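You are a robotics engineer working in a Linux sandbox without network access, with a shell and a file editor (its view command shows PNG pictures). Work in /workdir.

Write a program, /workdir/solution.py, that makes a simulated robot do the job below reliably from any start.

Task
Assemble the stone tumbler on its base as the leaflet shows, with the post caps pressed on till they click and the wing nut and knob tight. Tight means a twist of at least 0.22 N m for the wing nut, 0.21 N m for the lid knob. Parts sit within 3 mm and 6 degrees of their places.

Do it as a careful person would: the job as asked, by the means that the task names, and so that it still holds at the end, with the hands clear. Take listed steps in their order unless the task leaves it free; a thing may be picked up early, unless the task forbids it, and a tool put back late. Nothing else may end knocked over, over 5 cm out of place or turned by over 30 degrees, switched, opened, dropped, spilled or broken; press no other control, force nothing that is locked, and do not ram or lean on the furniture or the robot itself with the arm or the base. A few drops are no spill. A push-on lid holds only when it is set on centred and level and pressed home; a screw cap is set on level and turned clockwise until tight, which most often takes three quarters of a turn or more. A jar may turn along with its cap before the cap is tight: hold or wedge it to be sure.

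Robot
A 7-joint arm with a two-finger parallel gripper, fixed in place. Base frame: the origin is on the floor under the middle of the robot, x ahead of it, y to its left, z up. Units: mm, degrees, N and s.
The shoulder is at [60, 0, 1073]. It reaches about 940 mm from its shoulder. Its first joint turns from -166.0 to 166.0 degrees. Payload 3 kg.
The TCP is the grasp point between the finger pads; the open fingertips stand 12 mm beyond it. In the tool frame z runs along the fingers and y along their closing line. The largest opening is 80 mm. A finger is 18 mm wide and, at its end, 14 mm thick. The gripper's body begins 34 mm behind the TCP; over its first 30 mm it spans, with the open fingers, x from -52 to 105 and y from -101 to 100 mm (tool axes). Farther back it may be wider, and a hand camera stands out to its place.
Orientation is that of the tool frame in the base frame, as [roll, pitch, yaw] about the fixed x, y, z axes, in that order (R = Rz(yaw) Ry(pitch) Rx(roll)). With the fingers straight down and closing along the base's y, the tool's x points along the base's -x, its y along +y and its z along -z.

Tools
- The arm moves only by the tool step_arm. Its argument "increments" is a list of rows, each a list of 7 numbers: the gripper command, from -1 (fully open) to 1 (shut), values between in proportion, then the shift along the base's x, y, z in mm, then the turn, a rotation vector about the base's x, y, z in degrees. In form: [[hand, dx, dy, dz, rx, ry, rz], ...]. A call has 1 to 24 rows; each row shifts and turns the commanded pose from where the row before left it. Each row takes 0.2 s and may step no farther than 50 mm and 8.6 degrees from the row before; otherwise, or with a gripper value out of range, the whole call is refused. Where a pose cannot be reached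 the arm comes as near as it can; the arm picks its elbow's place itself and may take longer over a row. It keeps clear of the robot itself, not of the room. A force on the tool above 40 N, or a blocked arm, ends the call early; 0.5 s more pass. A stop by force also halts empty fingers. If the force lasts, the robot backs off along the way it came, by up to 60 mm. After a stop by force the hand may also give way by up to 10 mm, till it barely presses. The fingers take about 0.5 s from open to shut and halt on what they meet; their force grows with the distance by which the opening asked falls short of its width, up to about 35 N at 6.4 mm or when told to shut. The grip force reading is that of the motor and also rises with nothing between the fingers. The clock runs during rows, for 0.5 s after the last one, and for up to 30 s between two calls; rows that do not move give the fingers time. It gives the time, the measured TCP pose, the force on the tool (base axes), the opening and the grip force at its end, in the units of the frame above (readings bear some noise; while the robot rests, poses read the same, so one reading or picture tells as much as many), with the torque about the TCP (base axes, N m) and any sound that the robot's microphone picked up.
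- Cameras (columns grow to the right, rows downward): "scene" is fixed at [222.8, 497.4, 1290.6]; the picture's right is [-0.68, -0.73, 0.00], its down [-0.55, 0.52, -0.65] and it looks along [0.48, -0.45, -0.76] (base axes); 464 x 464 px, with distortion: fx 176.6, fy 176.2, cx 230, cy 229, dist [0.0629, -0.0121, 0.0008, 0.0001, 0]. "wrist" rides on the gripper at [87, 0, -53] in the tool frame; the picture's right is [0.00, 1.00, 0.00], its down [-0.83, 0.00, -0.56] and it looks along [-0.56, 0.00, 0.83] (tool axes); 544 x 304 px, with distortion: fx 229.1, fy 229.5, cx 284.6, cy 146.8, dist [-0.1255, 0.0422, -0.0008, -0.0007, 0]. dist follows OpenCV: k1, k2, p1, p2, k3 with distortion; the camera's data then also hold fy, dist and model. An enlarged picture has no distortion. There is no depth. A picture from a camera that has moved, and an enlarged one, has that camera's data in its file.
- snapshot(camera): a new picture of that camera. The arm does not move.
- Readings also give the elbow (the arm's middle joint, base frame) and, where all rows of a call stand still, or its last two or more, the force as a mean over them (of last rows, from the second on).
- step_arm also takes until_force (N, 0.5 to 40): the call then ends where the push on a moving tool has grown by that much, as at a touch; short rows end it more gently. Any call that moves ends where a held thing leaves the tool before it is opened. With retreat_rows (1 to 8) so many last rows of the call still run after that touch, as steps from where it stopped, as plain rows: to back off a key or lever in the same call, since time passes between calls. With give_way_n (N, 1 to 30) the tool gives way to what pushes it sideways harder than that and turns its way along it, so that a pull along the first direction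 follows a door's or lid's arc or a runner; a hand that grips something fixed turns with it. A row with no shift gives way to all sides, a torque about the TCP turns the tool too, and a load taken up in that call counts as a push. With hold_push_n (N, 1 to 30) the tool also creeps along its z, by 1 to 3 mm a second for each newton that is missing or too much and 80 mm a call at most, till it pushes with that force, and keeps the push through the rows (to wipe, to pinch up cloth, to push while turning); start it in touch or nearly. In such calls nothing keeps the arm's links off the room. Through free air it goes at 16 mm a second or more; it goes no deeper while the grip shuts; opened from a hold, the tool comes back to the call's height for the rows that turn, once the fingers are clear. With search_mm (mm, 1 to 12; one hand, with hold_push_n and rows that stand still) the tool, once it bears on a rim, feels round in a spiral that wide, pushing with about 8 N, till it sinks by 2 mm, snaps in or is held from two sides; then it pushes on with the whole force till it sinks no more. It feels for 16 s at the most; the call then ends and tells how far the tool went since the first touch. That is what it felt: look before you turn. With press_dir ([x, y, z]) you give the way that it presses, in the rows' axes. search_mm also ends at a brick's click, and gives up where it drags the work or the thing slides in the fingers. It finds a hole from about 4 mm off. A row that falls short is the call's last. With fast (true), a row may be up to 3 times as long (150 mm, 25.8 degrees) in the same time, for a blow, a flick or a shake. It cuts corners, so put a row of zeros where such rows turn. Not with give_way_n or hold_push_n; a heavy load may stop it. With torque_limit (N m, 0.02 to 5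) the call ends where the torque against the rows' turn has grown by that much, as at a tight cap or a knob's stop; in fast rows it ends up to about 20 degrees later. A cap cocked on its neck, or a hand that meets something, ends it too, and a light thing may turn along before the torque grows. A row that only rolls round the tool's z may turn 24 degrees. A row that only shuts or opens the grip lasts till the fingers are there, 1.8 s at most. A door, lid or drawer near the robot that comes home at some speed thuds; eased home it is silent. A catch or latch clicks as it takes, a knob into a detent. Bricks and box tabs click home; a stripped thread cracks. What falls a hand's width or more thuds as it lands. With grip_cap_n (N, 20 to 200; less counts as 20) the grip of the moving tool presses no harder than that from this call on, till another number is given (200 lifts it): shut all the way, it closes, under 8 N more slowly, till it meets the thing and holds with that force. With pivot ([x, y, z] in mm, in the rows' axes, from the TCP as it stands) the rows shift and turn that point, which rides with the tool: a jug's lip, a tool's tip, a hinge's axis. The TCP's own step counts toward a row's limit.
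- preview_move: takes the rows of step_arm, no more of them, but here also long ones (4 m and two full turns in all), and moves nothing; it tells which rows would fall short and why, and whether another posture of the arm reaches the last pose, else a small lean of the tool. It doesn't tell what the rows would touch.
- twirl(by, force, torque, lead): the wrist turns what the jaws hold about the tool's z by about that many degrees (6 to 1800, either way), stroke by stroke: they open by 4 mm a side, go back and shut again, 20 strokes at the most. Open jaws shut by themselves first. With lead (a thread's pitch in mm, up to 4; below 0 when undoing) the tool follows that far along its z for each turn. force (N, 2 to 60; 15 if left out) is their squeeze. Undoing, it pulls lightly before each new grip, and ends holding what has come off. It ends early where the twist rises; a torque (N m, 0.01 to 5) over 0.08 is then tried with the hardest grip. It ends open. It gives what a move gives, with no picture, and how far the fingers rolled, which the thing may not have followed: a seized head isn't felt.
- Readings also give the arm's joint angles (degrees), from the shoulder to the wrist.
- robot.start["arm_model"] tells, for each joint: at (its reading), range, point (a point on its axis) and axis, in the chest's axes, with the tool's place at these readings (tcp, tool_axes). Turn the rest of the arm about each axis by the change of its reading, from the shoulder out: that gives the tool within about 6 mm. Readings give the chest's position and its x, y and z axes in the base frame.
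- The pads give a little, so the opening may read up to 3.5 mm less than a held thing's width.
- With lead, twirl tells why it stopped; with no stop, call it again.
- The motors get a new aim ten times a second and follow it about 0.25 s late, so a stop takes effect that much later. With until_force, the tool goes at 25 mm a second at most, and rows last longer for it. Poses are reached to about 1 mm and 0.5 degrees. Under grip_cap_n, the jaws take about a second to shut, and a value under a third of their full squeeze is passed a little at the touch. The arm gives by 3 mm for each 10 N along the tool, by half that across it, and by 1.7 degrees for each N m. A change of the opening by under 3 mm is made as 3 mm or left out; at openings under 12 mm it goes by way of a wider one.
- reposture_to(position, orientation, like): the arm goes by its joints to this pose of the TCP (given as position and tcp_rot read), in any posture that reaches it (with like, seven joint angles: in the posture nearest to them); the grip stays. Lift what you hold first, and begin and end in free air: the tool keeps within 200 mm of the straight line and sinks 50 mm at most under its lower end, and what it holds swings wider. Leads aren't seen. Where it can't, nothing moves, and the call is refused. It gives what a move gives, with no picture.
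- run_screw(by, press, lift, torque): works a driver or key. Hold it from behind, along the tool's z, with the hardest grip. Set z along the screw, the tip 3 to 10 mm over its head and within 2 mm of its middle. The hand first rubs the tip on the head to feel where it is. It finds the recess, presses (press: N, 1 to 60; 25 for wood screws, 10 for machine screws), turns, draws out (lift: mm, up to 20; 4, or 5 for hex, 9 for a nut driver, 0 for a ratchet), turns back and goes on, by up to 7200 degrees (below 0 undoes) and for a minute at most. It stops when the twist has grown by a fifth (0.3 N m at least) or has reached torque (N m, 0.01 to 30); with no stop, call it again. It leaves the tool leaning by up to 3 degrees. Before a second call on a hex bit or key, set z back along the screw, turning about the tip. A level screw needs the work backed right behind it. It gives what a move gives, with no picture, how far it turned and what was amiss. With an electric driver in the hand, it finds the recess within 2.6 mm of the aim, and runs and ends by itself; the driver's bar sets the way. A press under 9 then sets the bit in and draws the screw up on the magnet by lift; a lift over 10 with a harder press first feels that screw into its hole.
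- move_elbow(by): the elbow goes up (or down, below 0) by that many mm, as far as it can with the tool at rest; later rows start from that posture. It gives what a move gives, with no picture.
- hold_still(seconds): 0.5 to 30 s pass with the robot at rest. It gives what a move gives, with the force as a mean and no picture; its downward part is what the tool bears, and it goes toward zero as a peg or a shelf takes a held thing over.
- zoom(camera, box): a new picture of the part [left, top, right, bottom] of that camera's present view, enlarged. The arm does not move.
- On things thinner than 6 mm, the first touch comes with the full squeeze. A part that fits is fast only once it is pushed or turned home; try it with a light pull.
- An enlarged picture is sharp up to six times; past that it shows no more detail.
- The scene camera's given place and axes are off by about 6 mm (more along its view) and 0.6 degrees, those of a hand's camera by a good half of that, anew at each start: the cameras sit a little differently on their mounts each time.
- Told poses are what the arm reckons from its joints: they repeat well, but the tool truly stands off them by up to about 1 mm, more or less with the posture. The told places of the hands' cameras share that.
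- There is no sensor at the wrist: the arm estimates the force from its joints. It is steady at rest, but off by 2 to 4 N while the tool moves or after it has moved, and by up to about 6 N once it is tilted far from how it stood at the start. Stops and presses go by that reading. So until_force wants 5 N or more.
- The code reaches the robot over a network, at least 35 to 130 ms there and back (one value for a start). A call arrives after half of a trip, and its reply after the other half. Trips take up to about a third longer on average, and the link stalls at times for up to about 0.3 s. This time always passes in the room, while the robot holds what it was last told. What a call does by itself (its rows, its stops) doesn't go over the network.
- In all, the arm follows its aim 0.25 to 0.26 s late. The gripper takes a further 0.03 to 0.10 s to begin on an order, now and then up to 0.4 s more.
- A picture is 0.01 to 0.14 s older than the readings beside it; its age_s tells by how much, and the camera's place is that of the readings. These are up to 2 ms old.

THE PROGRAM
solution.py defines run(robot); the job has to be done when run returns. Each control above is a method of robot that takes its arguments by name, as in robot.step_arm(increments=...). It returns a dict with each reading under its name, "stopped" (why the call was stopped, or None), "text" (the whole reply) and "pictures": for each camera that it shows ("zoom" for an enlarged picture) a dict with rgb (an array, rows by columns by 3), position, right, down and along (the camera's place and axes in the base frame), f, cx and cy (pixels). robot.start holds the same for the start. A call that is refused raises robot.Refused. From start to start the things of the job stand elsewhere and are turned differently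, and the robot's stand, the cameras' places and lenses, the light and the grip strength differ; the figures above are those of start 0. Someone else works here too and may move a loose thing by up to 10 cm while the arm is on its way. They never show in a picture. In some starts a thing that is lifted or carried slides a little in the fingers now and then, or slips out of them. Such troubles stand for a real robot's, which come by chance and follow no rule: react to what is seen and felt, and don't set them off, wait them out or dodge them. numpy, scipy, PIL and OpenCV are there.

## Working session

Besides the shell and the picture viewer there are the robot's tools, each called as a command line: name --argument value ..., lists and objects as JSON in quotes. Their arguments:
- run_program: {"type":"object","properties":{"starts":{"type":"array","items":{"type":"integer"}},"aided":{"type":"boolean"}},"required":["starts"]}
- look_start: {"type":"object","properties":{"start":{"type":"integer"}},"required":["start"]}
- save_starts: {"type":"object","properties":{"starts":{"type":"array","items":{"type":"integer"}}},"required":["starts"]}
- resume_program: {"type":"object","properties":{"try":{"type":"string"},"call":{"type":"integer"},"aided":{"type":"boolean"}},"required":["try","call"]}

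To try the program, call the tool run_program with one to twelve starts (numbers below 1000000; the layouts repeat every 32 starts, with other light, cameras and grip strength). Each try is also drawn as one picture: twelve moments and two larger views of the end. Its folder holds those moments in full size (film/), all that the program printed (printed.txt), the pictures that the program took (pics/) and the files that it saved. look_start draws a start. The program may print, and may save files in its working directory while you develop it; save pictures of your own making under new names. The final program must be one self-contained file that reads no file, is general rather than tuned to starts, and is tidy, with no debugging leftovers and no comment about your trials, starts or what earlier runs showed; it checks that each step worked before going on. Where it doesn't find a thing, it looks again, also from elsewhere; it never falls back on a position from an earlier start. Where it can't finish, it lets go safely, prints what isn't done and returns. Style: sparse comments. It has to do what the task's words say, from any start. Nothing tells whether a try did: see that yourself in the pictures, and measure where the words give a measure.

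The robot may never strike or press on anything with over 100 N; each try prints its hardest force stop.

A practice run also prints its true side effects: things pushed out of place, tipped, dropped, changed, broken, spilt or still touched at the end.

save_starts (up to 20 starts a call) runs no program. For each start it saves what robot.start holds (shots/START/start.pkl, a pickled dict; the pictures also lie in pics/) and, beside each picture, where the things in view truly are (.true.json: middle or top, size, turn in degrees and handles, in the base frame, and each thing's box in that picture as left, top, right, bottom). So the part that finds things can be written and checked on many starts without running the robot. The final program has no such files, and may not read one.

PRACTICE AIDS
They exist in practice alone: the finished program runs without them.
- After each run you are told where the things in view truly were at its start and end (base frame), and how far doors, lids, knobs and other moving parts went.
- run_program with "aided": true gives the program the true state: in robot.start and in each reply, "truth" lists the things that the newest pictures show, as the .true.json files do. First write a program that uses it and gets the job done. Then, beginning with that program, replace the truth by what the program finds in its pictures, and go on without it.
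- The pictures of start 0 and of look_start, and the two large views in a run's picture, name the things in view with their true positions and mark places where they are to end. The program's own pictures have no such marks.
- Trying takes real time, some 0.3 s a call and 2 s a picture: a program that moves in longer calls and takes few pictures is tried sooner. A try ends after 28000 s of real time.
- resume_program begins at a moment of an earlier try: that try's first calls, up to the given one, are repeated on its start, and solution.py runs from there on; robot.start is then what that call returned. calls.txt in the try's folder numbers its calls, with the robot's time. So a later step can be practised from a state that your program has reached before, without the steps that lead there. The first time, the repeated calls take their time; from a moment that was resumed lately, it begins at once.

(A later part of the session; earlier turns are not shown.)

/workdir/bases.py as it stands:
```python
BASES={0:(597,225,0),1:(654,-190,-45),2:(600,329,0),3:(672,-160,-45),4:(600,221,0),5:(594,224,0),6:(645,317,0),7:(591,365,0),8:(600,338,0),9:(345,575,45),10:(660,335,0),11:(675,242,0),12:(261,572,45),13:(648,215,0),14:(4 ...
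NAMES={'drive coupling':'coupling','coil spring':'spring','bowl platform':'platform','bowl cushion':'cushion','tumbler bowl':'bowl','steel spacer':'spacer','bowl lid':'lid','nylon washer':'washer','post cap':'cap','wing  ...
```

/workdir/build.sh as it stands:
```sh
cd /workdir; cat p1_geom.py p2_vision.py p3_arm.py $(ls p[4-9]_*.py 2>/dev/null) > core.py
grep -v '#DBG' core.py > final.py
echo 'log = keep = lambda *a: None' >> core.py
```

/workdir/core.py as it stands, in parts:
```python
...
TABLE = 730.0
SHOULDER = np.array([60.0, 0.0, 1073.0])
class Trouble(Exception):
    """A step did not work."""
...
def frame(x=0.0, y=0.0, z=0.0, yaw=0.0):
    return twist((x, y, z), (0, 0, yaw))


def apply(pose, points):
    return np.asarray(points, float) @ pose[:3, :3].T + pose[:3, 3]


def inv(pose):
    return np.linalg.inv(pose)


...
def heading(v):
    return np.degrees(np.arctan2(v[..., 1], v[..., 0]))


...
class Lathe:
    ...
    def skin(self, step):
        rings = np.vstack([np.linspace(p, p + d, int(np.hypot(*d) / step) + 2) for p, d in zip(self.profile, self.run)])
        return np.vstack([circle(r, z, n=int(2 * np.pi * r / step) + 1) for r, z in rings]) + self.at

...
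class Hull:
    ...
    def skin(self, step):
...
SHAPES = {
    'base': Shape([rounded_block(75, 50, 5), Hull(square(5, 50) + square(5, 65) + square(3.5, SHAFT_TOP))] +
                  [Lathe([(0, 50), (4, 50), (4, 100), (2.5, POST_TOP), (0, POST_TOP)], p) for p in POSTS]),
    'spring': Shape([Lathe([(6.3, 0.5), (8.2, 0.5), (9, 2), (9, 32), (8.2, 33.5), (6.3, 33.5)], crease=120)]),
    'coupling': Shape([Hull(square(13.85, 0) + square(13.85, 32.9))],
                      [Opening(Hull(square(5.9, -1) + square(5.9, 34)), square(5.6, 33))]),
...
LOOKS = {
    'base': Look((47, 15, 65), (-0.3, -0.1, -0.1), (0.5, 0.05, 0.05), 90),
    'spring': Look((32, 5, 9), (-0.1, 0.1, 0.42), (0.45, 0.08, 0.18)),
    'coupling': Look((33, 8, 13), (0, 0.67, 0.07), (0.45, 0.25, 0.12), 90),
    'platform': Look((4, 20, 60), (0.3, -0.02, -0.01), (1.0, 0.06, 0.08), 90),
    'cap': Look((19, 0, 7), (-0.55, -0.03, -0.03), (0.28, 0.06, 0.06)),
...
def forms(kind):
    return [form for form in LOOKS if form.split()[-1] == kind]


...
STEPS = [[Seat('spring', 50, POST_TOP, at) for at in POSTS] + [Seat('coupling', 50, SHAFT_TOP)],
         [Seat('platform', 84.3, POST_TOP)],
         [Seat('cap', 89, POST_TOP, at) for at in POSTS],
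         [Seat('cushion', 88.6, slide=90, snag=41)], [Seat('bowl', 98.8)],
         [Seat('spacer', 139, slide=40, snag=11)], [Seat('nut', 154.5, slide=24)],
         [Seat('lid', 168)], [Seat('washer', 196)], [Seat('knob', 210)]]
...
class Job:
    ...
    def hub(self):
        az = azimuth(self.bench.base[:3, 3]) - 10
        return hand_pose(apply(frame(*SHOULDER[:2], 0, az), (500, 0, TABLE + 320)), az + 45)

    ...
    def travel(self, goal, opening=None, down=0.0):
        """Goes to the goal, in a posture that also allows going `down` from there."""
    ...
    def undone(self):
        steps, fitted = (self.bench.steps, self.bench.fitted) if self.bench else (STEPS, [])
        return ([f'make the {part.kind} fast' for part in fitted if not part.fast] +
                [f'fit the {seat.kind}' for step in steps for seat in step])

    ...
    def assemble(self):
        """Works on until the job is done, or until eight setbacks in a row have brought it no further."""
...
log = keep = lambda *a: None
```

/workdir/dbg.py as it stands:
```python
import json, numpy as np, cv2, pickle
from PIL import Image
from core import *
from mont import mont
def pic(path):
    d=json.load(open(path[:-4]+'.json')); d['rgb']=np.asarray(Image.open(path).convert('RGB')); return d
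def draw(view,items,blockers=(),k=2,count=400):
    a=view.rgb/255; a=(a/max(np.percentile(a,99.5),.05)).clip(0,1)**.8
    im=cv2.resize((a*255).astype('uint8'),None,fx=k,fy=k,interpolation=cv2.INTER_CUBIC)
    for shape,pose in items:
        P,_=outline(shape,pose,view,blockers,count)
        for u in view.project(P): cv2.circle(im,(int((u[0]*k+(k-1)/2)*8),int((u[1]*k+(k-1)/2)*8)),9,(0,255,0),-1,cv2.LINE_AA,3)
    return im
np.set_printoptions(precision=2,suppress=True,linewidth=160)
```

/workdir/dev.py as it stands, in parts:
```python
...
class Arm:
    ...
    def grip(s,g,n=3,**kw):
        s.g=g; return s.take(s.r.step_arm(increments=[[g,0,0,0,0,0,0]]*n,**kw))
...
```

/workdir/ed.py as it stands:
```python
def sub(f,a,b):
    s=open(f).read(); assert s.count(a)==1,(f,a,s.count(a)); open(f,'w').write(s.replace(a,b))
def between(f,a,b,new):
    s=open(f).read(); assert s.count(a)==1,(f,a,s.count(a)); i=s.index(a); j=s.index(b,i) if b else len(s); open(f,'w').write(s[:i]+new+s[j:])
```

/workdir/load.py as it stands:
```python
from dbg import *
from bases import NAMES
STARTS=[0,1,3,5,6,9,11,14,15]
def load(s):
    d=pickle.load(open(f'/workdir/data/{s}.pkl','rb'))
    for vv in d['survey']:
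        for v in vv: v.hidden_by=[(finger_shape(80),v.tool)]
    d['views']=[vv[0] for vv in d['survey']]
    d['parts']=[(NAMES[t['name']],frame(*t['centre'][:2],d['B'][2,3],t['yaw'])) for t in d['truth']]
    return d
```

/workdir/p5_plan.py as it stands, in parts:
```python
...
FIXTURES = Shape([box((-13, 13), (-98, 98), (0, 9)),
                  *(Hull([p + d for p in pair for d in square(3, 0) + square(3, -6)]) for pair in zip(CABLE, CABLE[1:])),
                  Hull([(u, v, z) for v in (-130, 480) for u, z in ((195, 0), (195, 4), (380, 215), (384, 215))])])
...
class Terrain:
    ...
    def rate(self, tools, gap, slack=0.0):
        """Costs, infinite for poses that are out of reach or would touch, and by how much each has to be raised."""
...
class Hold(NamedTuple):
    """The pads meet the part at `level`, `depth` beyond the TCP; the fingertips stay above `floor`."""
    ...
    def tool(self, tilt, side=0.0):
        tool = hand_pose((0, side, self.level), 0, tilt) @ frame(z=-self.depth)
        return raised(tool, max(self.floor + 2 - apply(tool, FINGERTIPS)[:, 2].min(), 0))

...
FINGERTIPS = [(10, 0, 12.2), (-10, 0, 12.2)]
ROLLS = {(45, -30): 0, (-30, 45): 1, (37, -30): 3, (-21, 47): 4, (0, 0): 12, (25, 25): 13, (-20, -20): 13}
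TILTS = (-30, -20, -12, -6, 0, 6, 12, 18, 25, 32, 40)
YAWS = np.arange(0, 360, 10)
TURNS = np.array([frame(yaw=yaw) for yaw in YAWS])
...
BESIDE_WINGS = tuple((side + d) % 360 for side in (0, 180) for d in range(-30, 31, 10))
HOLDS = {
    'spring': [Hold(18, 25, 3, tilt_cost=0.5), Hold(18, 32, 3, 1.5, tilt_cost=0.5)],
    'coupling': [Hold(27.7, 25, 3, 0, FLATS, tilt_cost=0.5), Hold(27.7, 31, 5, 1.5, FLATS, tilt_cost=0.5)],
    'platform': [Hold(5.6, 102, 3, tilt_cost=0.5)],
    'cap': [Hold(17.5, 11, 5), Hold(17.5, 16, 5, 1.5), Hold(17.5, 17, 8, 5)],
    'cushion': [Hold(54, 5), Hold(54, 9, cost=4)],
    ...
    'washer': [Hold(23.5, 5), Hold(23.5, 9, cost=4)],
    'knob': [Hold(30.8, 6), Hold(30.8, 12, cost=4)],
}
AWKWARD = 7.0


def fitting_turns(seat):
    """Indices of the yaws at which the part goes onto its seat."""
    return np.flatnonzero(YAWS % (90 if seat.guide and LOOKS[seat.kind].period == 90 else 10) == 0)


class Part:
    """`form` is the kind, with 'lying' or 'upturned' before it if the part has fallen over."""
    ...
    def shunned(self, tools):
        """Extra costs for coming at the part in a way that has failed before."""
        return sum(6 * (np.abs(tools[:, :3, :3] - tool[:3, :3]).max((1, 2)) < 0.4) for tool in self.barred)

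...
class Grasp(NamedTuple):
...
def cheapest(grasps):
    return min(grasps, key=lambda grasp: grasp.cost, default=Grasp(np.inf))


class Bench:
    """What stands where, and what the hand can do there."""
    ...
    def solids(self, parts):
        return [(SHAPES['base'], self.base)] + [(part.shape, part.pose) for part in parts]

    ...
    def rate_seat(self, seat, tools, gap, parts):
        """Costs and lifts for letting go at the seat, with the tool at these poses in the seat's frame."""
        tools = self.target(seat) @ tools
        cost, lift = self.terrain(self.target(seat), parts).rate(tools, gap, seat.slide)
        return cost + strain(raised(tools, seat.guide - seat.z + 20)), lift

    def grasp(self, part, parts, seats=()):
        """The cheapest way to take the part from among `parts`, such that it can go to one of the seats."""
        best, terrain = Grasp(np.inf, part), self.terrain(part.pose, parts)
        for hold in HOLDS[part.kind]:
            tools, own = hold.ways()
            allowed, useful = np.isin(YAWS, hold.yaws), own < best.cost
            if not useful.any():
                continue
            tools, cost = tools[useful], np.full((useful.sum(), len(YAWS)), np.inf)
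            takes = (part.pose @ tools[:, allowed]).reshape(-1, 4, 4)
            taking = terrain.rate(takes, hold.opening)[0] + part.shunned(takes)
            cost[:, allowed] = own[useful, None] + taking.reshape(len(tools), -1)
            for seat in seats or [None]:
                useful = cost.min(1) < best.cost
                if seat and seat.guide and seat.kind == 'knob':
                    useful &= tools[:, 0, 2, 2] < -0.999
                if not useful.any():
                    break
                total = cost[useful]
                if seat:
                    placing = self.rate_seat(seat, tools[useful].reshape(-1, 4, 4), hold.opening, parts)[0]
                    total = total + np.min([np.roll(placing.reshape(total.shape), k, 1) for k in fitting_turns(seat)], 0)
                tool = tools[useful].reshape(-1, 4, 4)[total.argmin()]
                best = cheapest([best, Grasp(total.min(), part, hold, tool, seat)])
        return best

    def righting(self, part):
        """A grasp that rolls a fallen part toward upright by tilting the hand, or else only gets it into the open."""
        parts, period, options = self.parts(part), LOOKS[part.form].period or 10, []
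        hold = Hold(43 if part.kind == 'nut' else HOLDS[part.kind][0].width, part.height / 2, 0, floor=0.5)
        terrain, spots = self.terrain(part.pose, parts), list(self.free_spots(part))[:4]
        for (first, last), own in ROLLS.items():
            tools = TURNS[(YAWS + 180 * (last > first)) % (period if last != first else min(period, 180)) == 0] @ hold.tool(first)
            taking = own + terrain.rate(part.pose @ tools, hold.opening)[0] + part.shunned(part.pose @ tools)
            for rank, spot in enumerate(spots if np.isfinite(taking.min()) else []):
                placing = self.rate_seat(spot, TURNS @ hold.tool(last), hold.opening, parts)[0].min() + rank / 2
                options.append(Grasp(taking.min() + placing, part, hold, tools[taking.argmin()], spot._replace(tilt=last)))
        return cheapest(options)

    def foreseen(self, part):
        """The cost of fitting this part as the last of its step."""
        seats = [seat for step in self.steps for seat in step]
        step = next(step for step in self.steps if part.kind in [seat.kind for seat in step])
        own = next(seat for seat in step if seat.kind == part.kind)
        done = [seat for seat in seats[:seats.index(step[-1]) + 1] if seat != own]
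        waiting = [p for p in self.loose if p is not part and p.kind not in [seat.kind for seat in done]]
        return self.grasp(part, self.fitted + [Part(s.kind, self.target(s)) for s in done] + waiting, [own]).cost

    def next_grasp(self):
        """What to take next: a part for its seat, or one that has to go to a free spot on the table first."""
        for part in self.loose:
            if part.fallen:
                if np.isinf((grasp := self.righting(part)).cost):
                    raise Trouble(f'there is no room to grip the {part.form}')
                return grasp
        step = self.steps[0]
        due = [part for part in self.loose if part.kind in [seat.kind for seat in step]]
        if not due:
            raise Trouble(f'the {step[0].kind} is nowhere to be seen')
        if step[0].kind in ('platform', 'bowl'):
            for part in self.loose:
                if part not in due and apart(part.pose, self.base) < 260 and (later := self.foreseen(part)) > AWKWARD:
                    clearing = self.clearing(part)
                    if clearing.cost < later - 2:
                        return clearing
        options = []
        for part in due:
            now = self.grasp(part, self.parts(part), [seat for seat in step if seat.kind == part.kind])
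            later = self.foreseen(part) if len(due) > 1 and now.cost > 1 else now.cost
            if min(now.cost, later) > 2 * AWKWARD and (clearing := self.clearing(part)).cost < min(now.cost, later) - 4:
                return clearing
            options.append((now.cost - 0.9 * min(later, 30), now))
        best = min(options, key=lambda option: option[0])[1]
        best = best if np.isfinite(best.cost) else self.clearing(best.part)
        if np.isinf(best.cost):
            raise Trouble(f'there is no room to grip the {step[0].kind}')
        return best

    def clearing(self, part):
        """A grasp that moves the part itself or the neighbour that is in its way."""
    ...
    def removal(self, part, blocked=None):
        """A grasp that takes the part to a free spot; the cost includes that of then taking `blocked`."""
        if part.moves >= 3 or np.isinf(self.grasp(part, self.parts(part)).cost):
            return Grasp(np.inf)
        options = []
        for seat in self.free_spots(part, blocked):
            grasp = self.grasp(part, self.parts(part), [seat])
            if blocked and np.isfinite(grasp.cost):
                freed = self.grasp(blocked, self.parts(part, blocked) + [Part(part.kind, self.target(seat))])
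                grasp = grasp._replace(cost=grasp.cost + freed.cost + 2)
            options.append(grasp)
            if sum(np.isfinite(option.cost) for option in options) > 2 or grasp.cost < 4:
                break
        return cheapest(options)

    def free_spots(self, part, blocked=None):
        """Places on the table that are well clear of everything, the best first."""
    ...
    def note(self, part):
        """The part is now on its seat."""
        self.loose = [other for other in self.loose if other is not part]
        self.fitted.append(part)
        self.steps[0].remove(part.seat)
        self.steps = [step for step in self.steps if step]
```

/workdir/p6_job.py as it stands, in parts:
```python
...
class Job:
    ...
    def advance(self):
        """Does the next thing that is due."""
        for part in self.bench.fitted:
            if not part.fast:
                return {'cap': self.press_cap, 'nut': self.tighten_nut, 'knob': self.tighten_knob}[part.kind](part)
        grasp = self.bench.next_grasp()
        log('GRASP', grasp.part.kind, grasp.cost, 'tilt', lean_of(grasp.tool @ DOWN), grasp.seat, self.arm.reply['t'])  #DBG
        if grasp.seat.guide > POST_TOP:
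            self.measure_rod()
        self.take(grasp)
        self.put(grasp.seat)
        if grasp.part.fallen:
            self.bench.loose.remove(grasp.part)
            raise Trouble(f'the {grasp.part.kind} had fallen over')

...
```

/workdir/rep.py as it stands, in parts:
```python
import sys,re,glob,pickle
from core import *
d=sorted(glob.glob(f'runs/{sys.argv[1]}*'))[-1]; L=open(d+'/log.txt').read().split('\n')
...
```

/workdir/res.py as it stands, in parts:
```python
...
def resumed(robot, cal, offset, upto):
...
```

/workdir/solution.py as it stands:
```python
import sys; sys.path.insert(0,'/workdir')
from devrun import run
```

```bash
cd /workdir; python3 rep.py 050; grep -n "" runs/050_start47/log.txt | sed -n 20,140p | cut -c1-220
```

```text
bowl c4 t32->T @74 | coupling c0 t0 @134 | spring c1 t0 @175 | spring c1 t0 @220 | spring c1 t0 @340 | spring c1 t12 @380
75:   ! 113 step_arm stopped in row 5: the held thing left the tool; the commanded pose is now the measured one  [566.6, 34.2, 888.5] [-2.7, 10.5, 6.4, 1
76:PRINT Setback: the arm stopped on its way: stopped in row 5: the held thing left the tool; the commanded pose is now the measured one.
126:   ! 185 step_arm stopped in row 7: the held thing left the tool; the commanded pose is now the measured one  [821.4, 136.7, 905.1] [-23.5, 58.4, 50.6
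127:PRINT Setback: the arm stopped on its way: stopped in row 7: the held thing left the tool; the commanded pose is now the measured one.
147:PRINT Setback: there is no room to grip the lying spring.
162:PRINT Setback: there is no room to grip the lying spring.
177:PRINT Setback: there is no room to grip the lying spring.
192:PRINT Setback: there is no room to grip the lying spring.
207:PRINT Setback: there is no room to grip the lying spring.
222:PRINT Setback: there is no room to grip the lying spring.
237:PRINT Setback: there is no room to grip the lying spring.
238:PRINT Not done: fit the spring; fit the spring; fit the platform; fit the cap; fit the cap; fit the cap; fit the cap; fit the cushion; fit the bowl; f
239:real 556 {'zoom': [45, 25.2], 'step_arm': [209, 255.7000000000003], 'snapshot': [73, 40.400000000000006], 'reposture_to': [4, 2.7]}
snaps 0 swings ['1 1.86 1.26', '1 1.29 0.50', '2 1.02 0.14']
nut []

slid ['4.72', '0.03', '0.64', '0.16']
seated ['0.91', '0.84', '0.89']
touch []
[]
20:found knob [ 614.69 -188.89   -0.14] 0.55
21:found platform [761.23 -60.5   36.95] 0.55
22:found cap [669.68 333.48  -0.14] 0.53
23:found nut [ 546.02 -174.65   74.86] 0.47
24:GRASP bowl 4.28 tilt 32.00 bowl@[ -6. 349.] TABLE 74.90
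25:  sight bowl [-0.28 -1.37 -0.  ] 0.61 0.78 0.58
26:   # 0 [([776.0, 326.0, 767.0], 0)]
27:  sight bowl [-0.01  0.33 -0.  ] 0.64 0.88 0.63
28:   # 1 [([776.0, 326.0, 767.0], 0)]
29:  crossing [-0.29  0.47]
30:  gap 4.20 [ 0.81 -1.06  1.79]
31:  held [-0.05  1.34  0.54  0.23 -0.38  1.46] 0.44 0.60
32:   # 2 [([774.0, 327.0, 767.0], 0)]
33:  held [-0.06  0.43 -0.83  1.63 -3.8   0.96] 0.39 0.39
34:   # 3 [([689.0, 473.0, 788.0], 1)]
35:  slid 4.72
36:  put bowl@[ -6. 349.] TABLE lift 0.00 at [ 1.3   1.24  1.64  0.48 -0.48  0.01] [-1.08 -3.03  5.44]
37:GRASP coupling 0.02 tilt 0.00 coupling@[0 0] 134.80
38:  sight coupling [0.03 0.05 0.88] 0.92 0.83 0.81
39:   # 4 [([562.0, 130.0, 746.0], 0)]
40:  sight coupling [ 0.01 -0.21  0.32] 0.92 0.59 0.84
41:   # 5 [([562.0, 130.0, 746.0], 0)]
42:  crossing [0.21 0.  ]
43:  gap 27.70 [ 2.22 -1.05  0.45]
44:  held [ 0.   -0.13  0.28 -0.    0.    0.  ] 0.87 0.72
45:   # 6 [([561.0, 130.0, 747.0], 0)]
46:  held [ 0.   -0.15  0.26 -0.    0.   -0.  ] 0.86 0.75
47:   # 7 [([696.0, 126.0, 837.0], 0)]
48:  slid 0.03
49:  put coupling@[0 0] lift 0.00 at [ 0.54 -0.16  0.3  -0.1  -0.2   0.04] [-2.01 -1.62  5.26]
50:  seated [ 0.  0.  0.  0.  0. -0.] 0.91
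51:   # 8 [([698.0, 125.0, 796.0], 0)]
52:GRASP spring 0.73 tilt 0.00 spring@[50 50] 175.50
53:  sight spring [ 0.32 -0.13  0.  ] 0.90 0.27 0.78
54:   # 9 [([572.0, -51.0, 747.0], 0)]
55:  sight spring [ 0.34  0.37 -0.  ] 0.82 0.39 0.68
56:   # 10 [([572.0, -51.0, 747.0], 0)]
57:  crossing [-0.49  0.  ]
58:  gap 18.50 [1.52 0.05 1.87]
59:  held [ 0.    0.28 -0.57  0.   -0.   -0.  ] 0.68 0.45
60:   # 11 [([571.0, -50.0, 747.0], 1)]
61:  held [0.   0.11 0.05 0.   0.   0.  ] 0.61 0.37
62:   # 12 [([748.0, 176.0, 873.0], 0)]
63:  slid 0.64
64:  put spring@[50 50] lift 0.00 at [ 0.02 -0.04  0.22  0.08  0.06  0.  ] [-0.2  -1.52  4.01]
65:  seated [ 1.  2. -2.  0.  0. -0.] 0.84
66:   # 13 [([748.0, 176.0, 797.0], 0)]
67:GRASP spring 0.75 tilt 0.00 spring@[ 50 -50] 220.00
68:  sight spring [0.59 0.8  0.  ] 0.90 0.33 0.68
69:   # 14 [([567.0, 33.0, 747.0], 0)]
70:  sight spring [-0.48 -0.38  0.  ] 0.86 0.35 0.71
71:   # 15 [([567.0, 33.0, 747.0], 0)]
72:  crossing [ 0.59 -0.  ]
73:  gap 17.40 [ 1.09 -0.49  1.  ]
74:  held [ 0.    0.08 -0.86 -0.    0.   -0.  ] 0.80 0.53
75:   # 16 [([566.0, 34.0, 747.0], 0)]
76:   ! 113 step_arm stopped in row 5: the held thing left the tool; the commanded pose is now the measured one  [566.6, 34.2, 888.5] [-2.7, 10.5, 6.4, 135.8, -2.0, 33.9, -44.6] []
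77:PRINT Setback: the arm stopped on its way: stopped in row 5: the held thing left the tool; the commanded pose is now the measured one.
78:found knob [ 614.69 -188.89   -0.14] 0.85
79:found cap [536.38  -3.71  -0.14] 0.82
80:found cap [505.51 157.62  -0.14] 0.82
81:found lid [539.47 353.29  -0.14] 0.79
82:found cushion [490.86  96.15  -0.14] 0.76
83:found cap [ 478.55 -142.32   -0.14] 0.74
84:found cap [669.68 333.48  -0.14] 0.74
85:found washer [622.64   1.09  -0.14] 0.73
86:found spring [824.21 136.86  -0.14] 0.70
87:found spring [794.34 190.68  -0.14] 0.64
88:inspect [572.05  31.43  -0.14] spring 0.89 lying spring 0.49
89:   # 17 [([572.0, 31.0, 747.0], 0)]
90:   # 18 [([572.0, 31.0, 747.0], 0)]
91:   # 19 [([572.0, 31.0, 747.0], 0)]
92:found spring [572.05  31.43  -0.14] 0.56
93:found platform [761.23 -60.5   36.95] 0.55
94:found bowl [692.36 473.28  19.86] 0.48
95:  swing 1 1.86 1.26 [[-16.  11.  48. 127. -10.  46. -93.]] [-13.  10.  44. 127.  -9.  46. -94.]
96:  swing 1 1.29 0.50 [[-13.  10.  48. 127. -11.  46. 108.]] [-10.  10.  45. 127. -10.  46. 107.]
97:inspect [459.95 365.13 165.38] spacer 0.09 lying spacer 0.34
98:   # 20 
99:   # 21 
100:   # 22 
101:found spacer [622.43 -86.41  -0.14] 0.40
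102:found nut [ 546.02 -174.65   74.86] 0.34
103:GRASP spring 0.73 tilt 0.00 spring@[ 50 -50] 340.80
104:  sight spring [-0.26 -0.39  0.  ] 0.90 0.41 0.69
105:   # 23 [([572.0, 31.0, 747.0], 0)]
106:  sight spring [-0.45 -0.54  0.  ] 0.84 0.33 0.73
107:   # 24 [([572.0, 31.0, 747.0], 0)]
108:  crossing [0.68 0.  ]
109:  gap 17.40 [ 1.62 -1.93  1.12]
110:  held [ 0.    0.24 -0.75 -0.    0.   -0.  ] 0.81 0.53
111:   # 25 [([571.0, 32.0, 747.0], 1)]
112:  held [ 0.    0.25 -0.9  -0.    0.   -0.  ] 0.49 0.46
113:   # 26 [([747.0, 75.0, 872.0], 0)]
114:  slid 0.16
115:  put spring@[ 50 -50] lift 0.00 at [-0.16  0.92  0.1   0.01 -0.14 -0.  ] [-1.27 -0.33  5.16]
116:  seated [ 0.  2. -2.  0.  0. -0.] 0.89
117:   # 27 [([747.0, 76.0, 797.0], 0)]
118:GRASP spring 1.25 tilt 12.00 spring@[-50  50] 380.20
119:  sight spring [-0.13  0.95  0.  ] 0.86 0.34 0.72
120:   # 28 [([824.0, 138.0, 747.0], 0)]
121:  sight spring [-0.23 -0.64  0.  ] 0.84 0.37 0.75
122:   # 29 [([824.0, 138.0, 747.0], 0)]
123:  crossing [-0.22 -0.  ]
124:  gap 18.70 [-0.95 -1.27  0.85]
125:  held [ 0.   -0.19 -1.19 -0.    0.    0.  ] 0.70 0.51
126:   # 30 [([824.0, 137.0, 747.0], 0)]
127:   ! 185 step_arm stopped in row 7: the held thing left the tool; the commanded pose is now the measured one  [821.4, 136.7, 905.1] [-23.5, 58.4, 50.6, 76.4, -53.9, 56.1, -143.9] []
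128:PRINT Setback: the arm stopped on its way: stopped in row 7: the held thing left the tool; the commanded pose is now the measured one.
129:  swing 2 1.02 0.14 [[ -18.   30.   20.  103.  -20.   25. -167.]] [ -20.   30.   21.  103.  -21.   26. -167.]
130:found cap [536.38  -3.71  -0.14] 0.82
131:found cap [ 478.55 -142.32   -0.14] 0.78
132:found lid [539.47 353.29  -0.14] 0.78
133:found washer [622.64   1.09  -0.14] 0.77
134:found cushion [490.86  96.15  -0.14] 0.75
135:found cap [505.51 157.62  -0.14] 0.74
136:found spacer [622.43 -86.41  -0.14] 0.64
137:found spring [794.34 190.68  -0.14] 0.59
138:found platform [761.23 -60.5   36.95] 0.59
139:inspect [810.63 163.09  84.75] spring 0.35 lying spring 0.59
140:   # 31 
```

View /workdir/runs/050_start47/film.png

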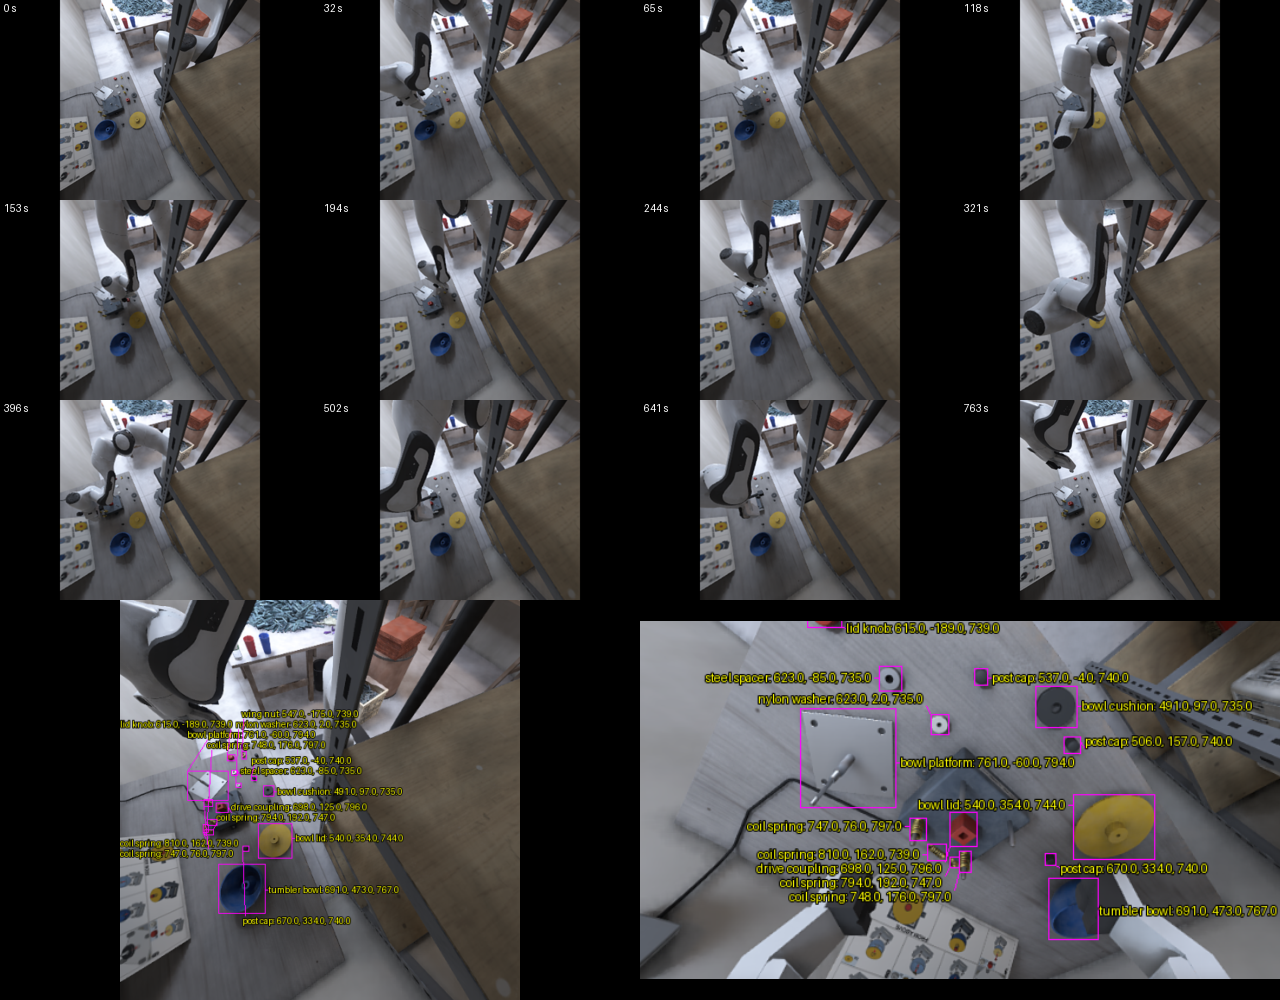

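```bash
cd /workdir; for d in runs/0[2-5]*; do if [ -f $d/log.txt ]; then g=$(grep -c '^GRASP' $d/log.txt); echo "$d grasps $g slid: $(grep '^  slid' $d/log.txt | awk '$2>1{printf "%s ",$2}')"; awk '/^GRASP/{k=$2} /^   !.*held thing/{print "     ",k,$0}' $d/log.txt | sed 's/the held thing left the tool; the commanded pose is now the measured one//' | cut -c1-110; fi; done; sed -n 139,146p runs/050_start47/log.txt
```

```text
runs/027_start5 grasps 14 slid: 
      coupling    ! 52 step_arm stopped in row 5:   [775.1, 211.1, 857.4] []
runs/031_start13 grasps 8 slid: 
      platform    ! 306 step_arm stopped in row 8:   [666.2, 505.9, 966.8] []
runs/031_start5 grasps 18 slid: 
runs/032_start5 grasps 0 slid: 
runs/033_start13 grasps 20 slid: 1.58 1.15 1.42 
      spacer    ! 434 step_arm stopped in row 4:   [566.9, -92.2, 821.8] []
      nut    ! 661 step_arm stopped in row 1:  pop [669.8, 273.8, 898.3] []
runs/034_start5 grasps 0 slid: 
runs/035_start5 grasps 0 slid: 
runs/036_start13 grasps 24 slid: 1.09 1.35 1.04 1.26 
runs/037_start0 grasps 11 slid: 1.68 
      spring    ! 92 step_arm stopped in row 4:   [459.7, 329.7, 844.9] []
      cap    ! 229 step_arm stopped in row 13:  thud [529.6, 148.2, 977.2] []
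runs/038_start3 grasps 0 slid: 1.14 
runs/039_start9 grasps 0 slid: 1.54 2.55 2.79 1.28 3.58 1.56 3.74 
runs/040_start9 grasps 0 slid: 
runs/041_start9 grasps 8 slid: 3.52 1.09 10.54 1.60 1.20 
runs/042_start14 grasps 21 slid: 1.46 3.35 
      lid    ! 691 step_arm stopped in row 6:   [415.5, 586.8, 923.0] [92.7, 41.1, -42.0, 92.7, 31.4, 58.3, -5
runs/043_start15 grasps 21 slid: 1.14 1.63 1.01 1.51 1.67 
      coupling    ! 65 step_arm stopped in row 4:   [561.4, 131.0, 854.0] [4.4, 16.6, 9.7, 133.8, -5.6, 29.9, 
runs/044_start15 grasps 0 slid: 
runs/045_start15 grasps 0 slid: 
runs/046_start15 grasps 0 slid: 
runs/047_start1 grasps 12 slid: 
runs/048_start1 grasps 0 slid: 
runs/049_start1 grasps 9 slid: 1.63 
      bowl    ! 165 step_arm stopped in row 6:   [766.9, -142.8, 954.9] [-150.4, -64.3, 122.1, 64.6, 11.6, 80.
runs/050_start47 grasps 6 slid: 4.72 
      spring    ! 113 step_arm stopped in row 5:   [566.6, 34.2, 888.5] [-2.7, 10.5, 6.4, 135.8, -2.0, 33.9, -
      spring    ! 185 step_arm stopped in row 7:   [821.4, 136.7, 905.1] [-23.5, 58.4, 50.6, 76.4, -53.9, 56.1
inspect [810.63 163.09  84.75] spring 0.35 lying spring 0.59
   # 31 
   # 32 
   # 33 
found lying spring [810.63 163.09  84.75] 0.59
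found knob [ 614.69 -188.89   -0.14] 0.55
found bowl [692.36 473.28  19.86] 0.52
found nut [ 546.02 -174.65   74.86] 0.47
```

```bash
cd /workdir; cat res.py exp.py t10.py; ls runs
```

```text
import core, devrun, pickle
from core import *
from devrun import log, keep
def resumed(robot, cal, offset, upto):
    r=robot.hold_still(seconds=0.5); r['pictures']=robot.snapshot(camera='wrist')['pictures']; r['arm_model']=pickle.load(open('/workdir/shots/15/start.pkl','rb'))['arm_model']; robot.start=r
    job=Job(robot); a=job.arm; a.grip=1-a.gap/40
    a.adjust(twist(cal[:3],cal[3:6]),frame(*offset)); b=job.bench=Bench(frame(*cal[6:]))
    for step in STEPS[:upto]:
        for s in step:
            p=Part(s.kind,b.base); b.loose.append(p); p.pose=b.target(s); p.seat=s; p.fast=s.kind!='nut'; b.note(p)
    return job
def st(a,tag='',c=None):
    r=a.reply; log(tag,f"t={r['t']:.0f} p={a.point} yaw={yaw_of(a.pose):.1f} F={a.force} M={r['moment']} gap={a.gap} gf={r['gripper_force']} {(a.stopped or '')[:60]}")
def truth(robot,names=('wing nut','bowl platform','post cap')):
    r=robot.snapshot(camera='wrist'); log('   truth',[(t['name'][-4:],t['centre'],t['yaw']) for t in r.get('truth',[]) if t['name'] in names])
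import core, devrun
from core import *
from devrun import log
from res import *
def main(robot):
    job=resumed(robot,[-0.97,-1.85,-2.99,-0.04,-0.06,0.41,652.68,-191.91,730.35,-45.22],(0.36,0.64),4)
    job.bench.fitted[-1].fast=True
    truth(robot,('bowl cushion',))
    log('seen',job.seen_seated(job.bench.fitted[-1],0.3))
    job.assemble(); job.travel(job.hub()); log('undone',job.undone(),job.arm.heard)
def run(robot): devrun.run(robot,main)
from load import *
import time,sys
RAD=dict(spring=9.5,coupling=19,platform=85,cap=9,cushion=27,bowl=74,spacer=14,nut=21,lid=75,washer=12,knob=16)
def layout(seed,Bs):
    r=np.random.default_rng(seed); B=Bs[seed%len(Bs)]; parts=[]
    while True:
      parts=[]; ok=True
      for k in['bowl','lid','platform','cushion','coupling','nut','knob','spacer','washer']+['spring']*4+['cap']*4:
        for _ in range(500):
            lo,hi={'bowl':((20,130),(118,335)),'lid':((-150,180),(-75,370)),'platform':((25,-300),(105,-165))}.get(k,((-235+RAD[k],-355+RAD[k]),(185,200)))
            p=r.uniform(lo,hi); P=B@frame(*p,0,r.uniform(0,360)); rr=np.linalg.norm(P[:2,3]-SHOULDER[:2])
            db=min(np.linalg.norm(np.maximum(np.abs(p)-75,0)),np.linalg.norm(np.maximum(np.abs(p)-(13,98),0)))-RAD[k]
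            dc=np.linalg.norm(np.vstack([np.linspace(a,b,20) for a,b in zip(CABLE,CABLE[1:])])[:,:2]-p,axis=1).min()-RAD[k]
            if db>(-3 if k=='bowl' else 13) and dc>8 and 275<rr<(890 if RAD[k]>50 else 830) and all(apart(P,q)>RAD[k]+RAD[kk]+(14 if 'bowl' in(k,kk) else 20) for kk,q in parts): parts.append((k,P)); break
        else: ok=False
      if ok: return B,parts
def sim(B,parts,tag):
    b=Bench(B); b.loose=[Part(k,p) for k,p in parts]; out=[]; t=time.time()
    d=lambda p:f"{p.kind}{apply(inv(B),p.pose[:3,3])[:2].round()}r{np.linalg.norm(p.pose[:2,3]-SHOULDER[:2]):.0f}"
    try:
        for n in range(30):
            if not b.steps: break
            g=b.next_grasp(); p=g.part
            if not g.seat.guide: out.append(f'MOVE {d(p)} c{g.cost:.0f}->{np.round(g.seat.at)}')
            elif g.cost>8: out.append(f'{d(p)} c{g.cost:.0f} t{lean_of(g.tool@DOWN):.0f}')
            p.pose=b.target(g.seat); p.moves+=1; p.seat=g.seat; g.seat.guide and b.note(p)
        else: out.append('LOOP')
    except Trouble as e: out.append(f'FAIL {e} '+' '.join(d(p) for p in b.loose if p.kind in [s.kind for s in b.steps[0]]))
    if len(sys.argv)<2 or any(w in ' '.join(out) for w in('FAIL','LOOP','bowl','platform','lid')): print(tag,f'{time.time()-t:.0f}s','; '.join(out),flush=True)
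if __name__=='__main__':
  D=[load(s) for s in STARTS]
  if len(sys.argv)<2:
    for s,d in zip(STARTS,D):
        ps=d['parts']+([('knob',d['B']@frame(-90,-345))] if len(d['parts'])<17 else []); sim(d['B'],ps,s)
  else:
    for seed in range(int(sys.argv[1]),int(sys.argv[2])): sim(*layout(seed,[d['B'] for d in D]),seed)
002_start0
003_start0
004_start0
005_start0
006_start0
007_start0
008_start0
009_start0
010_start0
011_start0
012_start0
013_start0
014_start0
015_start0
016_start0
017_start0
018_start0
019_start0
020_start0
021_start0
022_start0
023_start0
024_start0
025_start0
025_start1
026_start11
026_start14
026_start15
026_start3
026_start5
026_start6
026_start9
027_start5
028_start5
029_start5
030_start0
030_start1
030_start13
030_start9
031_start13
031_start5
032_start5
033_start13
034_start5
035_start5
036_start13
037_start0
038_start3
039_start9
040_start9
041_start9
042_start14
043_start15
044_start15
045_start15
046_start15
047_start1
048_start1
049_start1
050_start47
```

```bash
cd /workdir
python3 - <<'E'
from ed import *
sub('p5_plan.py',"""    'knob': [Hold(30.8, 6), Hold(30.8, 12, cost=4)],
}
""","""    'knob': [Hold(30.8, 6), Hold(30.8, 12, cost=4)],
    'lying nut': [Hold(43, 9.6, yaws=(0, 180))],
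    'upturned nut': [Hold(19, 13, yaws=BESIDE_WINGS), Hold(43, 9, 5, 3, (90, 270))],
}
HOLDS.update({f'upturned {kind}': HOLDS[kind] for kind in ('cap', 'knob')})
HOLDS.update({f'lying {kind}': [Hold(across, level * across, 8, cost, (0, 180), tilt_cost=0.4) for level, cost in ((0.5, 0), (0.7, 3))]
              + [Hold(length, level * across, 8, cost, (90, 270), tilt_cost=0.4) for level, cost in ((0.5, 2), (0.8, 5))]
              for kind, across, length in (('spring', 18, 33.5), ('coupling', 27.7, 33), ('cap', 17.5, 20),
                                           ('spacer', 27.5, 10), ('washer', 23.5, 10), ('knob', 30.8, 18))})
""")
sub('p5_plan.py',"(-21, 47): 4, (0, 0): 12, (25, 25): 13, (-20, -20): 13}","(-21, 47): 4}")
sub('p5_plan.py',"for hold in HOLDS[part.kind]:","for hold in HOLDS[part.form]:")
between('p5_plan.py',"    def righting(self, part):","    def foreseen(",'''    def righting(self, part):
        """A grasp that rolls a fallen part toward upright by tilting the hand."""
        parts, period, options = self.parts(part), LOOKS[part.form].period or 10, []
        hold = Hold(43 if part.kind == 'nut' else HOLDS[part.kind][0].width, part.height / 2, 0, floor=0.5)
        terrain, spots = self.terrain(part.pose, parts), list(self.free_spots(part))[:4]
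        for (first, last), own in ROLLS.items():
            tools = TURNS[(YAWS + 180 * (last > first)) % period == 0] @ hold.tool(first)
            taking = own + terrain.rate(part.pose @ tools, hold.opening)[0] + part.shunned(part.pose @ tools)
            for rank, spot in enumerate(spots if np.isfinite(taking.min()) else []):
                placing = self.rate_seat(spot, TURNS @ hold.tool(last), hold.opening, parts)[0].min() + rank / 2
                options.append(Grasp(taking.min() + placing, part, hold, tools[taking.argmin()], spot._replace(tilt=last)))
        return cheapest(options)

''')
between('p5_plan.py',"""        for part in self.loose:
            if part.fallen:""","""        if step[0].kind in ('platform', 'bowl'):""","""        for part in self.loose:
            if part.fallen:
                grasp = self.righting(part)
                if grasp.cost > AWKWARD + 5 * part.moves and (clearing := self.clearing(part)).cost < grasp.cost - 4:
                    return clearing
                if np.isfinite(grasp.cost):
                    return grasp
        step = self.steps[0]
        due = [part for part in self.loose if part.form in [seat.kind for seat in step]]
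        if not due:
            raise Trouble(f'no {step[0].kind} is to be had')
""")
sub('p5_plan.py',"[Part(part.kind, self.target(seat))])","[Part(part.form, self.target(seat))])")
sub('p6_job.py',"        if grasp.part.fallen:\n","        if grasp.seat.tilt is not None:\n")
E
sh build.sh; cat load.py; cat > t30.py <<'E'
from load import *
import time,sys
from multiprocessing import Pool
D=[load(s) for s in STARTS]
def case(seed):
    r=np.random.default_rng(seed); d=D[seed%len(D)]; B=d['B']; b=Bench(B); b.loose=[Part(k,p) for k,p in d['parts']]
    kind=r.choice(['spring']*5+['cap']*4+['coupling','nut']); 
    target=[p for p in b.loose if p.kind==kind]; target=target[r.integers(len(target))]; b.loose.remove(target)
    while kind not in [s.kind for s in b.steps[0]]:
        for s in list(b.steps[0]):
            p=next(p for p in b.loose if p.kind==s.kind); p.pose=b.target(s); p.seat=s; b.note(p)
    form=r.choice([f for f in forms(kind) if f!=kind])
    for _ in range(200):
        pose=frame(*r.normal(0,35,2))@frame(*target.pose[:3,3],r.uniform(0,360)); pts=apply(pose,SHAPES[form].skin(2.5))
        oth=np.vstack([apply(q,s.skin(2.5)) for s,q in b.solids(b.parts())+[(FIXTURES,B)]])
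        if KDTree(oth[oth[:,2]<TABLE+35][:,:2]).query(pts[:,:2])[0].min()>1.5 and np.abs((inv(B)@pose)[:2,3]).max()>76: break
    f=Part(form,pose); b.loose.append(f); out=[]; t=time.time()
    desc=f"{seed} L{STARTS[seed%len(D)]} {form}{apply(inv(B),pose[:3,3])[:2].round()} yaw{heading((inv(B)@pose)[:2,0]):.0f} r{np.linalg.norm(pose[:2,3]-SHOULDER[:2]):.0f}"
    try:
        for n in range(9):
            g=b.next_grasp(); p=g.part
            out.append(f"{'RIGHT' if g.seat.tilt is not None else 'fit' if g.seat.guide else 'move'} {p.form} c{g.cost:.0f}")
            if g.seat.tilt is not None: break
            if not g.seat.guide:
                turns=TURNS; c=b.rate_seat(g.seat,turns@g.tool,g.hold.opening,b.parts(p))[0]; p.pose=b.target(g.seat)@turns[c.argmin()]
            else: p.pose=b.target(g.seat)
            p.moves+=1; p.seat=g.seat; g.seat.guide and b.note(p)
        else: out.append('LOOP')
    except Trouble as e: out.append(f'FAIL {e}')
    return f"{desc} {time.time()-t:.0f}s "+'; '.join(out)
if __name__=='__main__':
    with Pool() as P: R=P.map(case,range(int(sys.argv[1]),int(sys.argv[2])),1)
    print('\n'.join(x for x in R if ';' in x or 'FAIL' in x)); print(len(R),sum('FAIL' in x or 'LOOP' in x for x in R))
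E
nproc; time OMP_NUM_THREADS=1 python3 t30.py 0 120
```

```text
from dbg import *
from bases import NAMES
STARTS=[0,1,3,5,6,9,11,14,15]
def load(s):
    d=pickle.load(open(f'/workdir/data/{s}.pkl','rb'))
    for vv in d['survey']:
        for v in vv: v.hidden_by=[(finger_shape(80),v.tool)]
    d['views']=[vv[0] for vv in d['survey']]
    d['parts']=[(NAMES[t['name']],frame(*t['centre'][:2],d['B'][2,3],t['yaw'])) for t in d['truth']]
    return d
2
1 L1 upturned cap[110. -92.] yaw-168 r692 1s move upturned cap c2; RIGHT upturned cap c0
2 L3 lying coupling[112.  54.] yaw78 r772 1s move lying coupling c8; RIGHT lying coupling c5
3 L5 lying cap[-26. 105.] yaw34 r610 3s move bowl c7; move lying cap c5; RIGHT lying cap c0
5 L9 lying cap[-201. -130.] yaw-26 r415 1s move lying cap c5; RIGHT lying cap c5
9 L0 lying spring[-176. -145.] yaw-80 r370 3s move coupling c5; move lying spring c2; RIGHT lying spring c1
11 L3 lying spring[-106.    5.] yaw55 r562 6s move bowl c5; fit spring c1; fit spring c1; fit spring c1; fit coupling c3; FAIL no spring is to be had
12 L5 upturned cap[-163.   -3.] yaw126 r437 2s move upturned cap c1; RIGHT upturned cap c0
20 L3 lying coupling[137.  75.] yaw81 r804 2s move bowl c6; move lying coupling c4; RIGHT lying coupling c1
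21 L5 lying spring[101. -14.] yaw-78 r674 4s fit coupling c0; fit spring c1; fit spring c1; fit spring c1; FAIL no spring is to be had
23 L9 lying spring[115. -29.] yaw-4 r745 4s fit coupling c0; fit spring c1; fit spring c1; fit spring c1; FAIL no spring is to be had
27 L0 lying spring[  9. 189.] yaw117 r685 1s move bowl c2; RIGHT lying spring c0
28 L1 lying cap[  51. -139.] yaw63 r622 1s move lying cap c0; RIGHT lying cap c0
30 L5 lying spring[-71. 103.] yaw-147 r571 3s move cap c9; move lying spring c5; RIGHT lying spring c5
32 L9 lying coupling[-130. -112.] yaw71 r487 1s move lying coupling c2; RIGHT lying coupling c1
33 L11 lying coupling[-149.  -62.] yaw91 r533 1s move lying coupling c4; RIGHT lying coupling c0
35 L15 lying spring[-104.  -52.] yaw-19 r539 1s move lying spring c4; RIGHT lying spring c1
38 L3 lying spring[149.  24.] yaw59 r790 2s move lying spring c7; RIGHT lying spring c0
43 L14 lying cap[-49. 110.] yaw-149 r584 1s move lying cap c4; RIGHT lying cap c5
46 L1 lying cap[  19. -109.] yaw21 r599 1s move lying cap c4; RIGHT lying cap c8
47 L3 lying spring[   3. -245.] yaw117 r566 1s move lying spring c2; RIGHT lying spring c0
48 L5 lying spring[120.  42.] yaw76 r711 4s move bowl c4; move lying spring c2; RIGHT lying spring c4
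49 L6 lying spring[143. -35.] yaw-80 r786 1s move lying spring c5; RIGHT lying spring c0
61 L14 lying spring[-104.   11.] yaw-105 r475 1s move lying spring c3; RIGHT lying spring c0
62 L15 lying spring[121.  82.] yaw-136 r787 2s move bowl c4; move lying spring c2; RIGHT lying spring c1
65 L3 lying spring[-135.  -23.] yaw-101 r522 1s move lying spring c2; RIGHT lying spring c0
69 L11 lying spring[-139. -177.] yaw-96 r508 1s move lying spring c2; RIGHT lying spring c1
70 L14 lying cap[138.  -3.] yaw-94 r661 2s move lying cap c3; RIGHT lying cap c0
71 L15 lying nut[-133. -305.] yaw-131 r536 1s move knob c2; RIGHT lying nut c0
72 L0 upturned nut[  57. -111.] yaw41 r605 1s move upturned nut c3; RIGHT upturned nut c0
73 L1 lying coupling[-131.   40.] yaw40 r533 1s move lying coupling c0; RIGHT lying coupling c0
75 L5 lying cap[-26. 140.] yaw-24 r629 3s move bowl c5; move lying cap c3; RIGHT lying cap c0
79 L14 lying spring[163. -34.] yaw99 r669 1s move lying spring c2; RIGHT lying spring c0
81 L0 lying spring[-110.   82.] yaw-140 r526 1s move lying spring c3; RIGHT lying spring c0
90 L0 lying cap[-133. -142.] yaw-109 r412 2s move cap c6; RIGHT lying cap c0
94 L6 lying spring[164.  -0.] yaw-10 r819 2s move spring c4; move lying spring c2; RIGHT lying spring c0
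95 L9 lying spring[131. -15.] yaw105 r765 1s move lying spring c3; RIGHT lying spring c0
96 L11 lying coupling[ -79. -112.] yaw176 r582 1s move lying coupling c5; RIGHT lying coupling c0
97 L14 lying spring[   0. -132.] yaw-8 r480 1s move lying spring c2; RIGHT lying spring c0
98 L15 lying spring[-170. -157.] yaw105 r469 1s move lying spring c3; RIGHT lying spring c1
99 L0 upturned nut[  42. -130.] yaw-10 r586 1s move upturned nut c2; RIGHT upturned nut c0
102 L5 lying spring[-21. 170.] yaw107 r651 1s move lying spring c5; RIGHT lying spring c0
103 L6 lying cap[-101.  -79.] yaw-51 r545 1s move lying cap c10; RIGHT lying cap c5
107 L15 lying spring[151.  51.] yaw-66 r809 2s move bowl c6; move lying spring c4; RIGHT lying spring c0
109 L1 lying cap[ 117. -121.] yaw-99 r691 1s move lying cap c3; RIGHT lying cap c0
111 L5 upturned cap[-36. 101.] yaw-84 r599 3s move bowl c7; RIGHT upturned cap c7
112 L6 lying spring[137.  96.] yaw-62 r838 4s fit spring c1; fit spring c1; fit spring c1; fit coupling c1; FAIL no spring is to be had
113 L9 lying spring[ -24. -164.] yaw175 r585 1s move lying spring c2; RIGHT lying spring c0
114 L11 lying spring[-143. -301.] yaw-107 r495 1s move lying spring c5; RIGHT lying spring c0
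115 L14 lying cap[-54. 174.] yaw0 r630 1s move lying cap c7; RIGHT lying cap c5
116 L15 lying spring[127.  46.] yaw-18 r784 1s move lying spring c5; RIGHT lying spring c1
118 L1 lying spring[156.   7.] yaw123 r768 3s move bowl c5; move lying spring c3; RIGHT lying spring c0
120 4
real	1m15.904s
user	2m14.:00s
sys	0m1.541s
```

```bash
cd /workdir; grep -n '^cal' runs/050_start47/log.txt; sed -n 183,192p runs/050_start47/calls.txt | cut -c1-150; grep '^found' runs/050_start47/log.txt | sed -n 1,17p
```

```text
5:cal [ -0.39   0.78   1.19   0.18   0.01   0.22 697.89 124.67 729.87  -0.14] 1.76 0.56 []
6:cal [ -0.35   1.57   0.17   0.23  -0.     0.22 697.93 124.66 731.03  -0.14] 1.84 0.64 [ 0.37 -0.48  0.02  0.34 -0.46  0.05]
183 400.1 s step_arm
184 400.3 s zoom
185 402.4 s step_arm
186 403.8 s step_arm
187 405.0 s step_arm
188 408.1 s step_arm
189 408.2 s snapshot
190 411.0 s step_arm
191 411.1 s snapshot
192 414.0 s step_arm
found lid [539.47 353.29  -0.14] 0.82
found cap [505.51 157.62  -0.14] 0.81
found cap [536.38  -3.71  -0.14] 0.78
found washer [622.64   1.09  -0.14] 0.77
found cap [ 478.55 -142.32   -0.14] 0.77
found cushion [490.86  96.15  -0.14] 0.76
found spring [824.21 136.86  -0.14] 0.71
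found spring [566.46  32.47  -0.14] 0.66
found coupling [561.69 129.99  -3.91] 0.66
found spring [571.27 -51.29  -0.14] 0.64
found spacer [622.43 -86.41  -0.14] 0.63
found spring [794.34 190.68  -0.14] 0.58
found bowl [776.41 326.23  -0.14] 0.56
found knob [ 614.69 -188.89   -0.14] 0.55
found platform [761.23 -60.5   36.95] 0.55
found cap [669.68 333.48  -0.14] 0.53
found nut [ 546.02 -174.65   74.86] 0.47
```

```bash
cd /workdir; cat > exp.py <<'E'
import core, devrun
from core import *
from devrun import log
from res import *
def main(robot):
    job=resumed(robot,[-0.35,1.57,0.17,0.23,0,0.22,697.93,124.66,731.03,-0.14],(0.36,-0.47),0); b=job.bench
    for s in (STEPS[0][4],STEPS[0][0],STEPS[0][3]):
        p=Part(s.kind,b.target(s)); p.seat=s; b.loose.append(p); b.note(p)
    b.loose=[Part(k,frame(x,y,731.03,a)) for k,x,y,a in [('lid',539.5,353.3,0),('cap',505.5,157.6,0),('cap',536.4,-3.7,0),('washer',622.6,1.1,0),('cap',478.6,-142.3,0),('cushion',490.9,96.2,0),('spring',824.2,136.9,0),('spacer',622.4,-86.4,0),('spring',794.3,190.7,0),('bowl',692.4,473.3,0),('knob',614.7,-188.9,0),('platform',761.2,-60.5,37),('cap',669.7,333.5,0),('nut',546,-174.7,75)]]
    job.assemble(); job.travel(job.hub()); log('undone',job.undone(),job.arm.heard)
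def run(robot): devrun.run(robot,main)
E
printf "import sys; sys.path.insert(0,'/workdir')\nfrom exp import run\n" > solution.py
```

```text
(no output)
```

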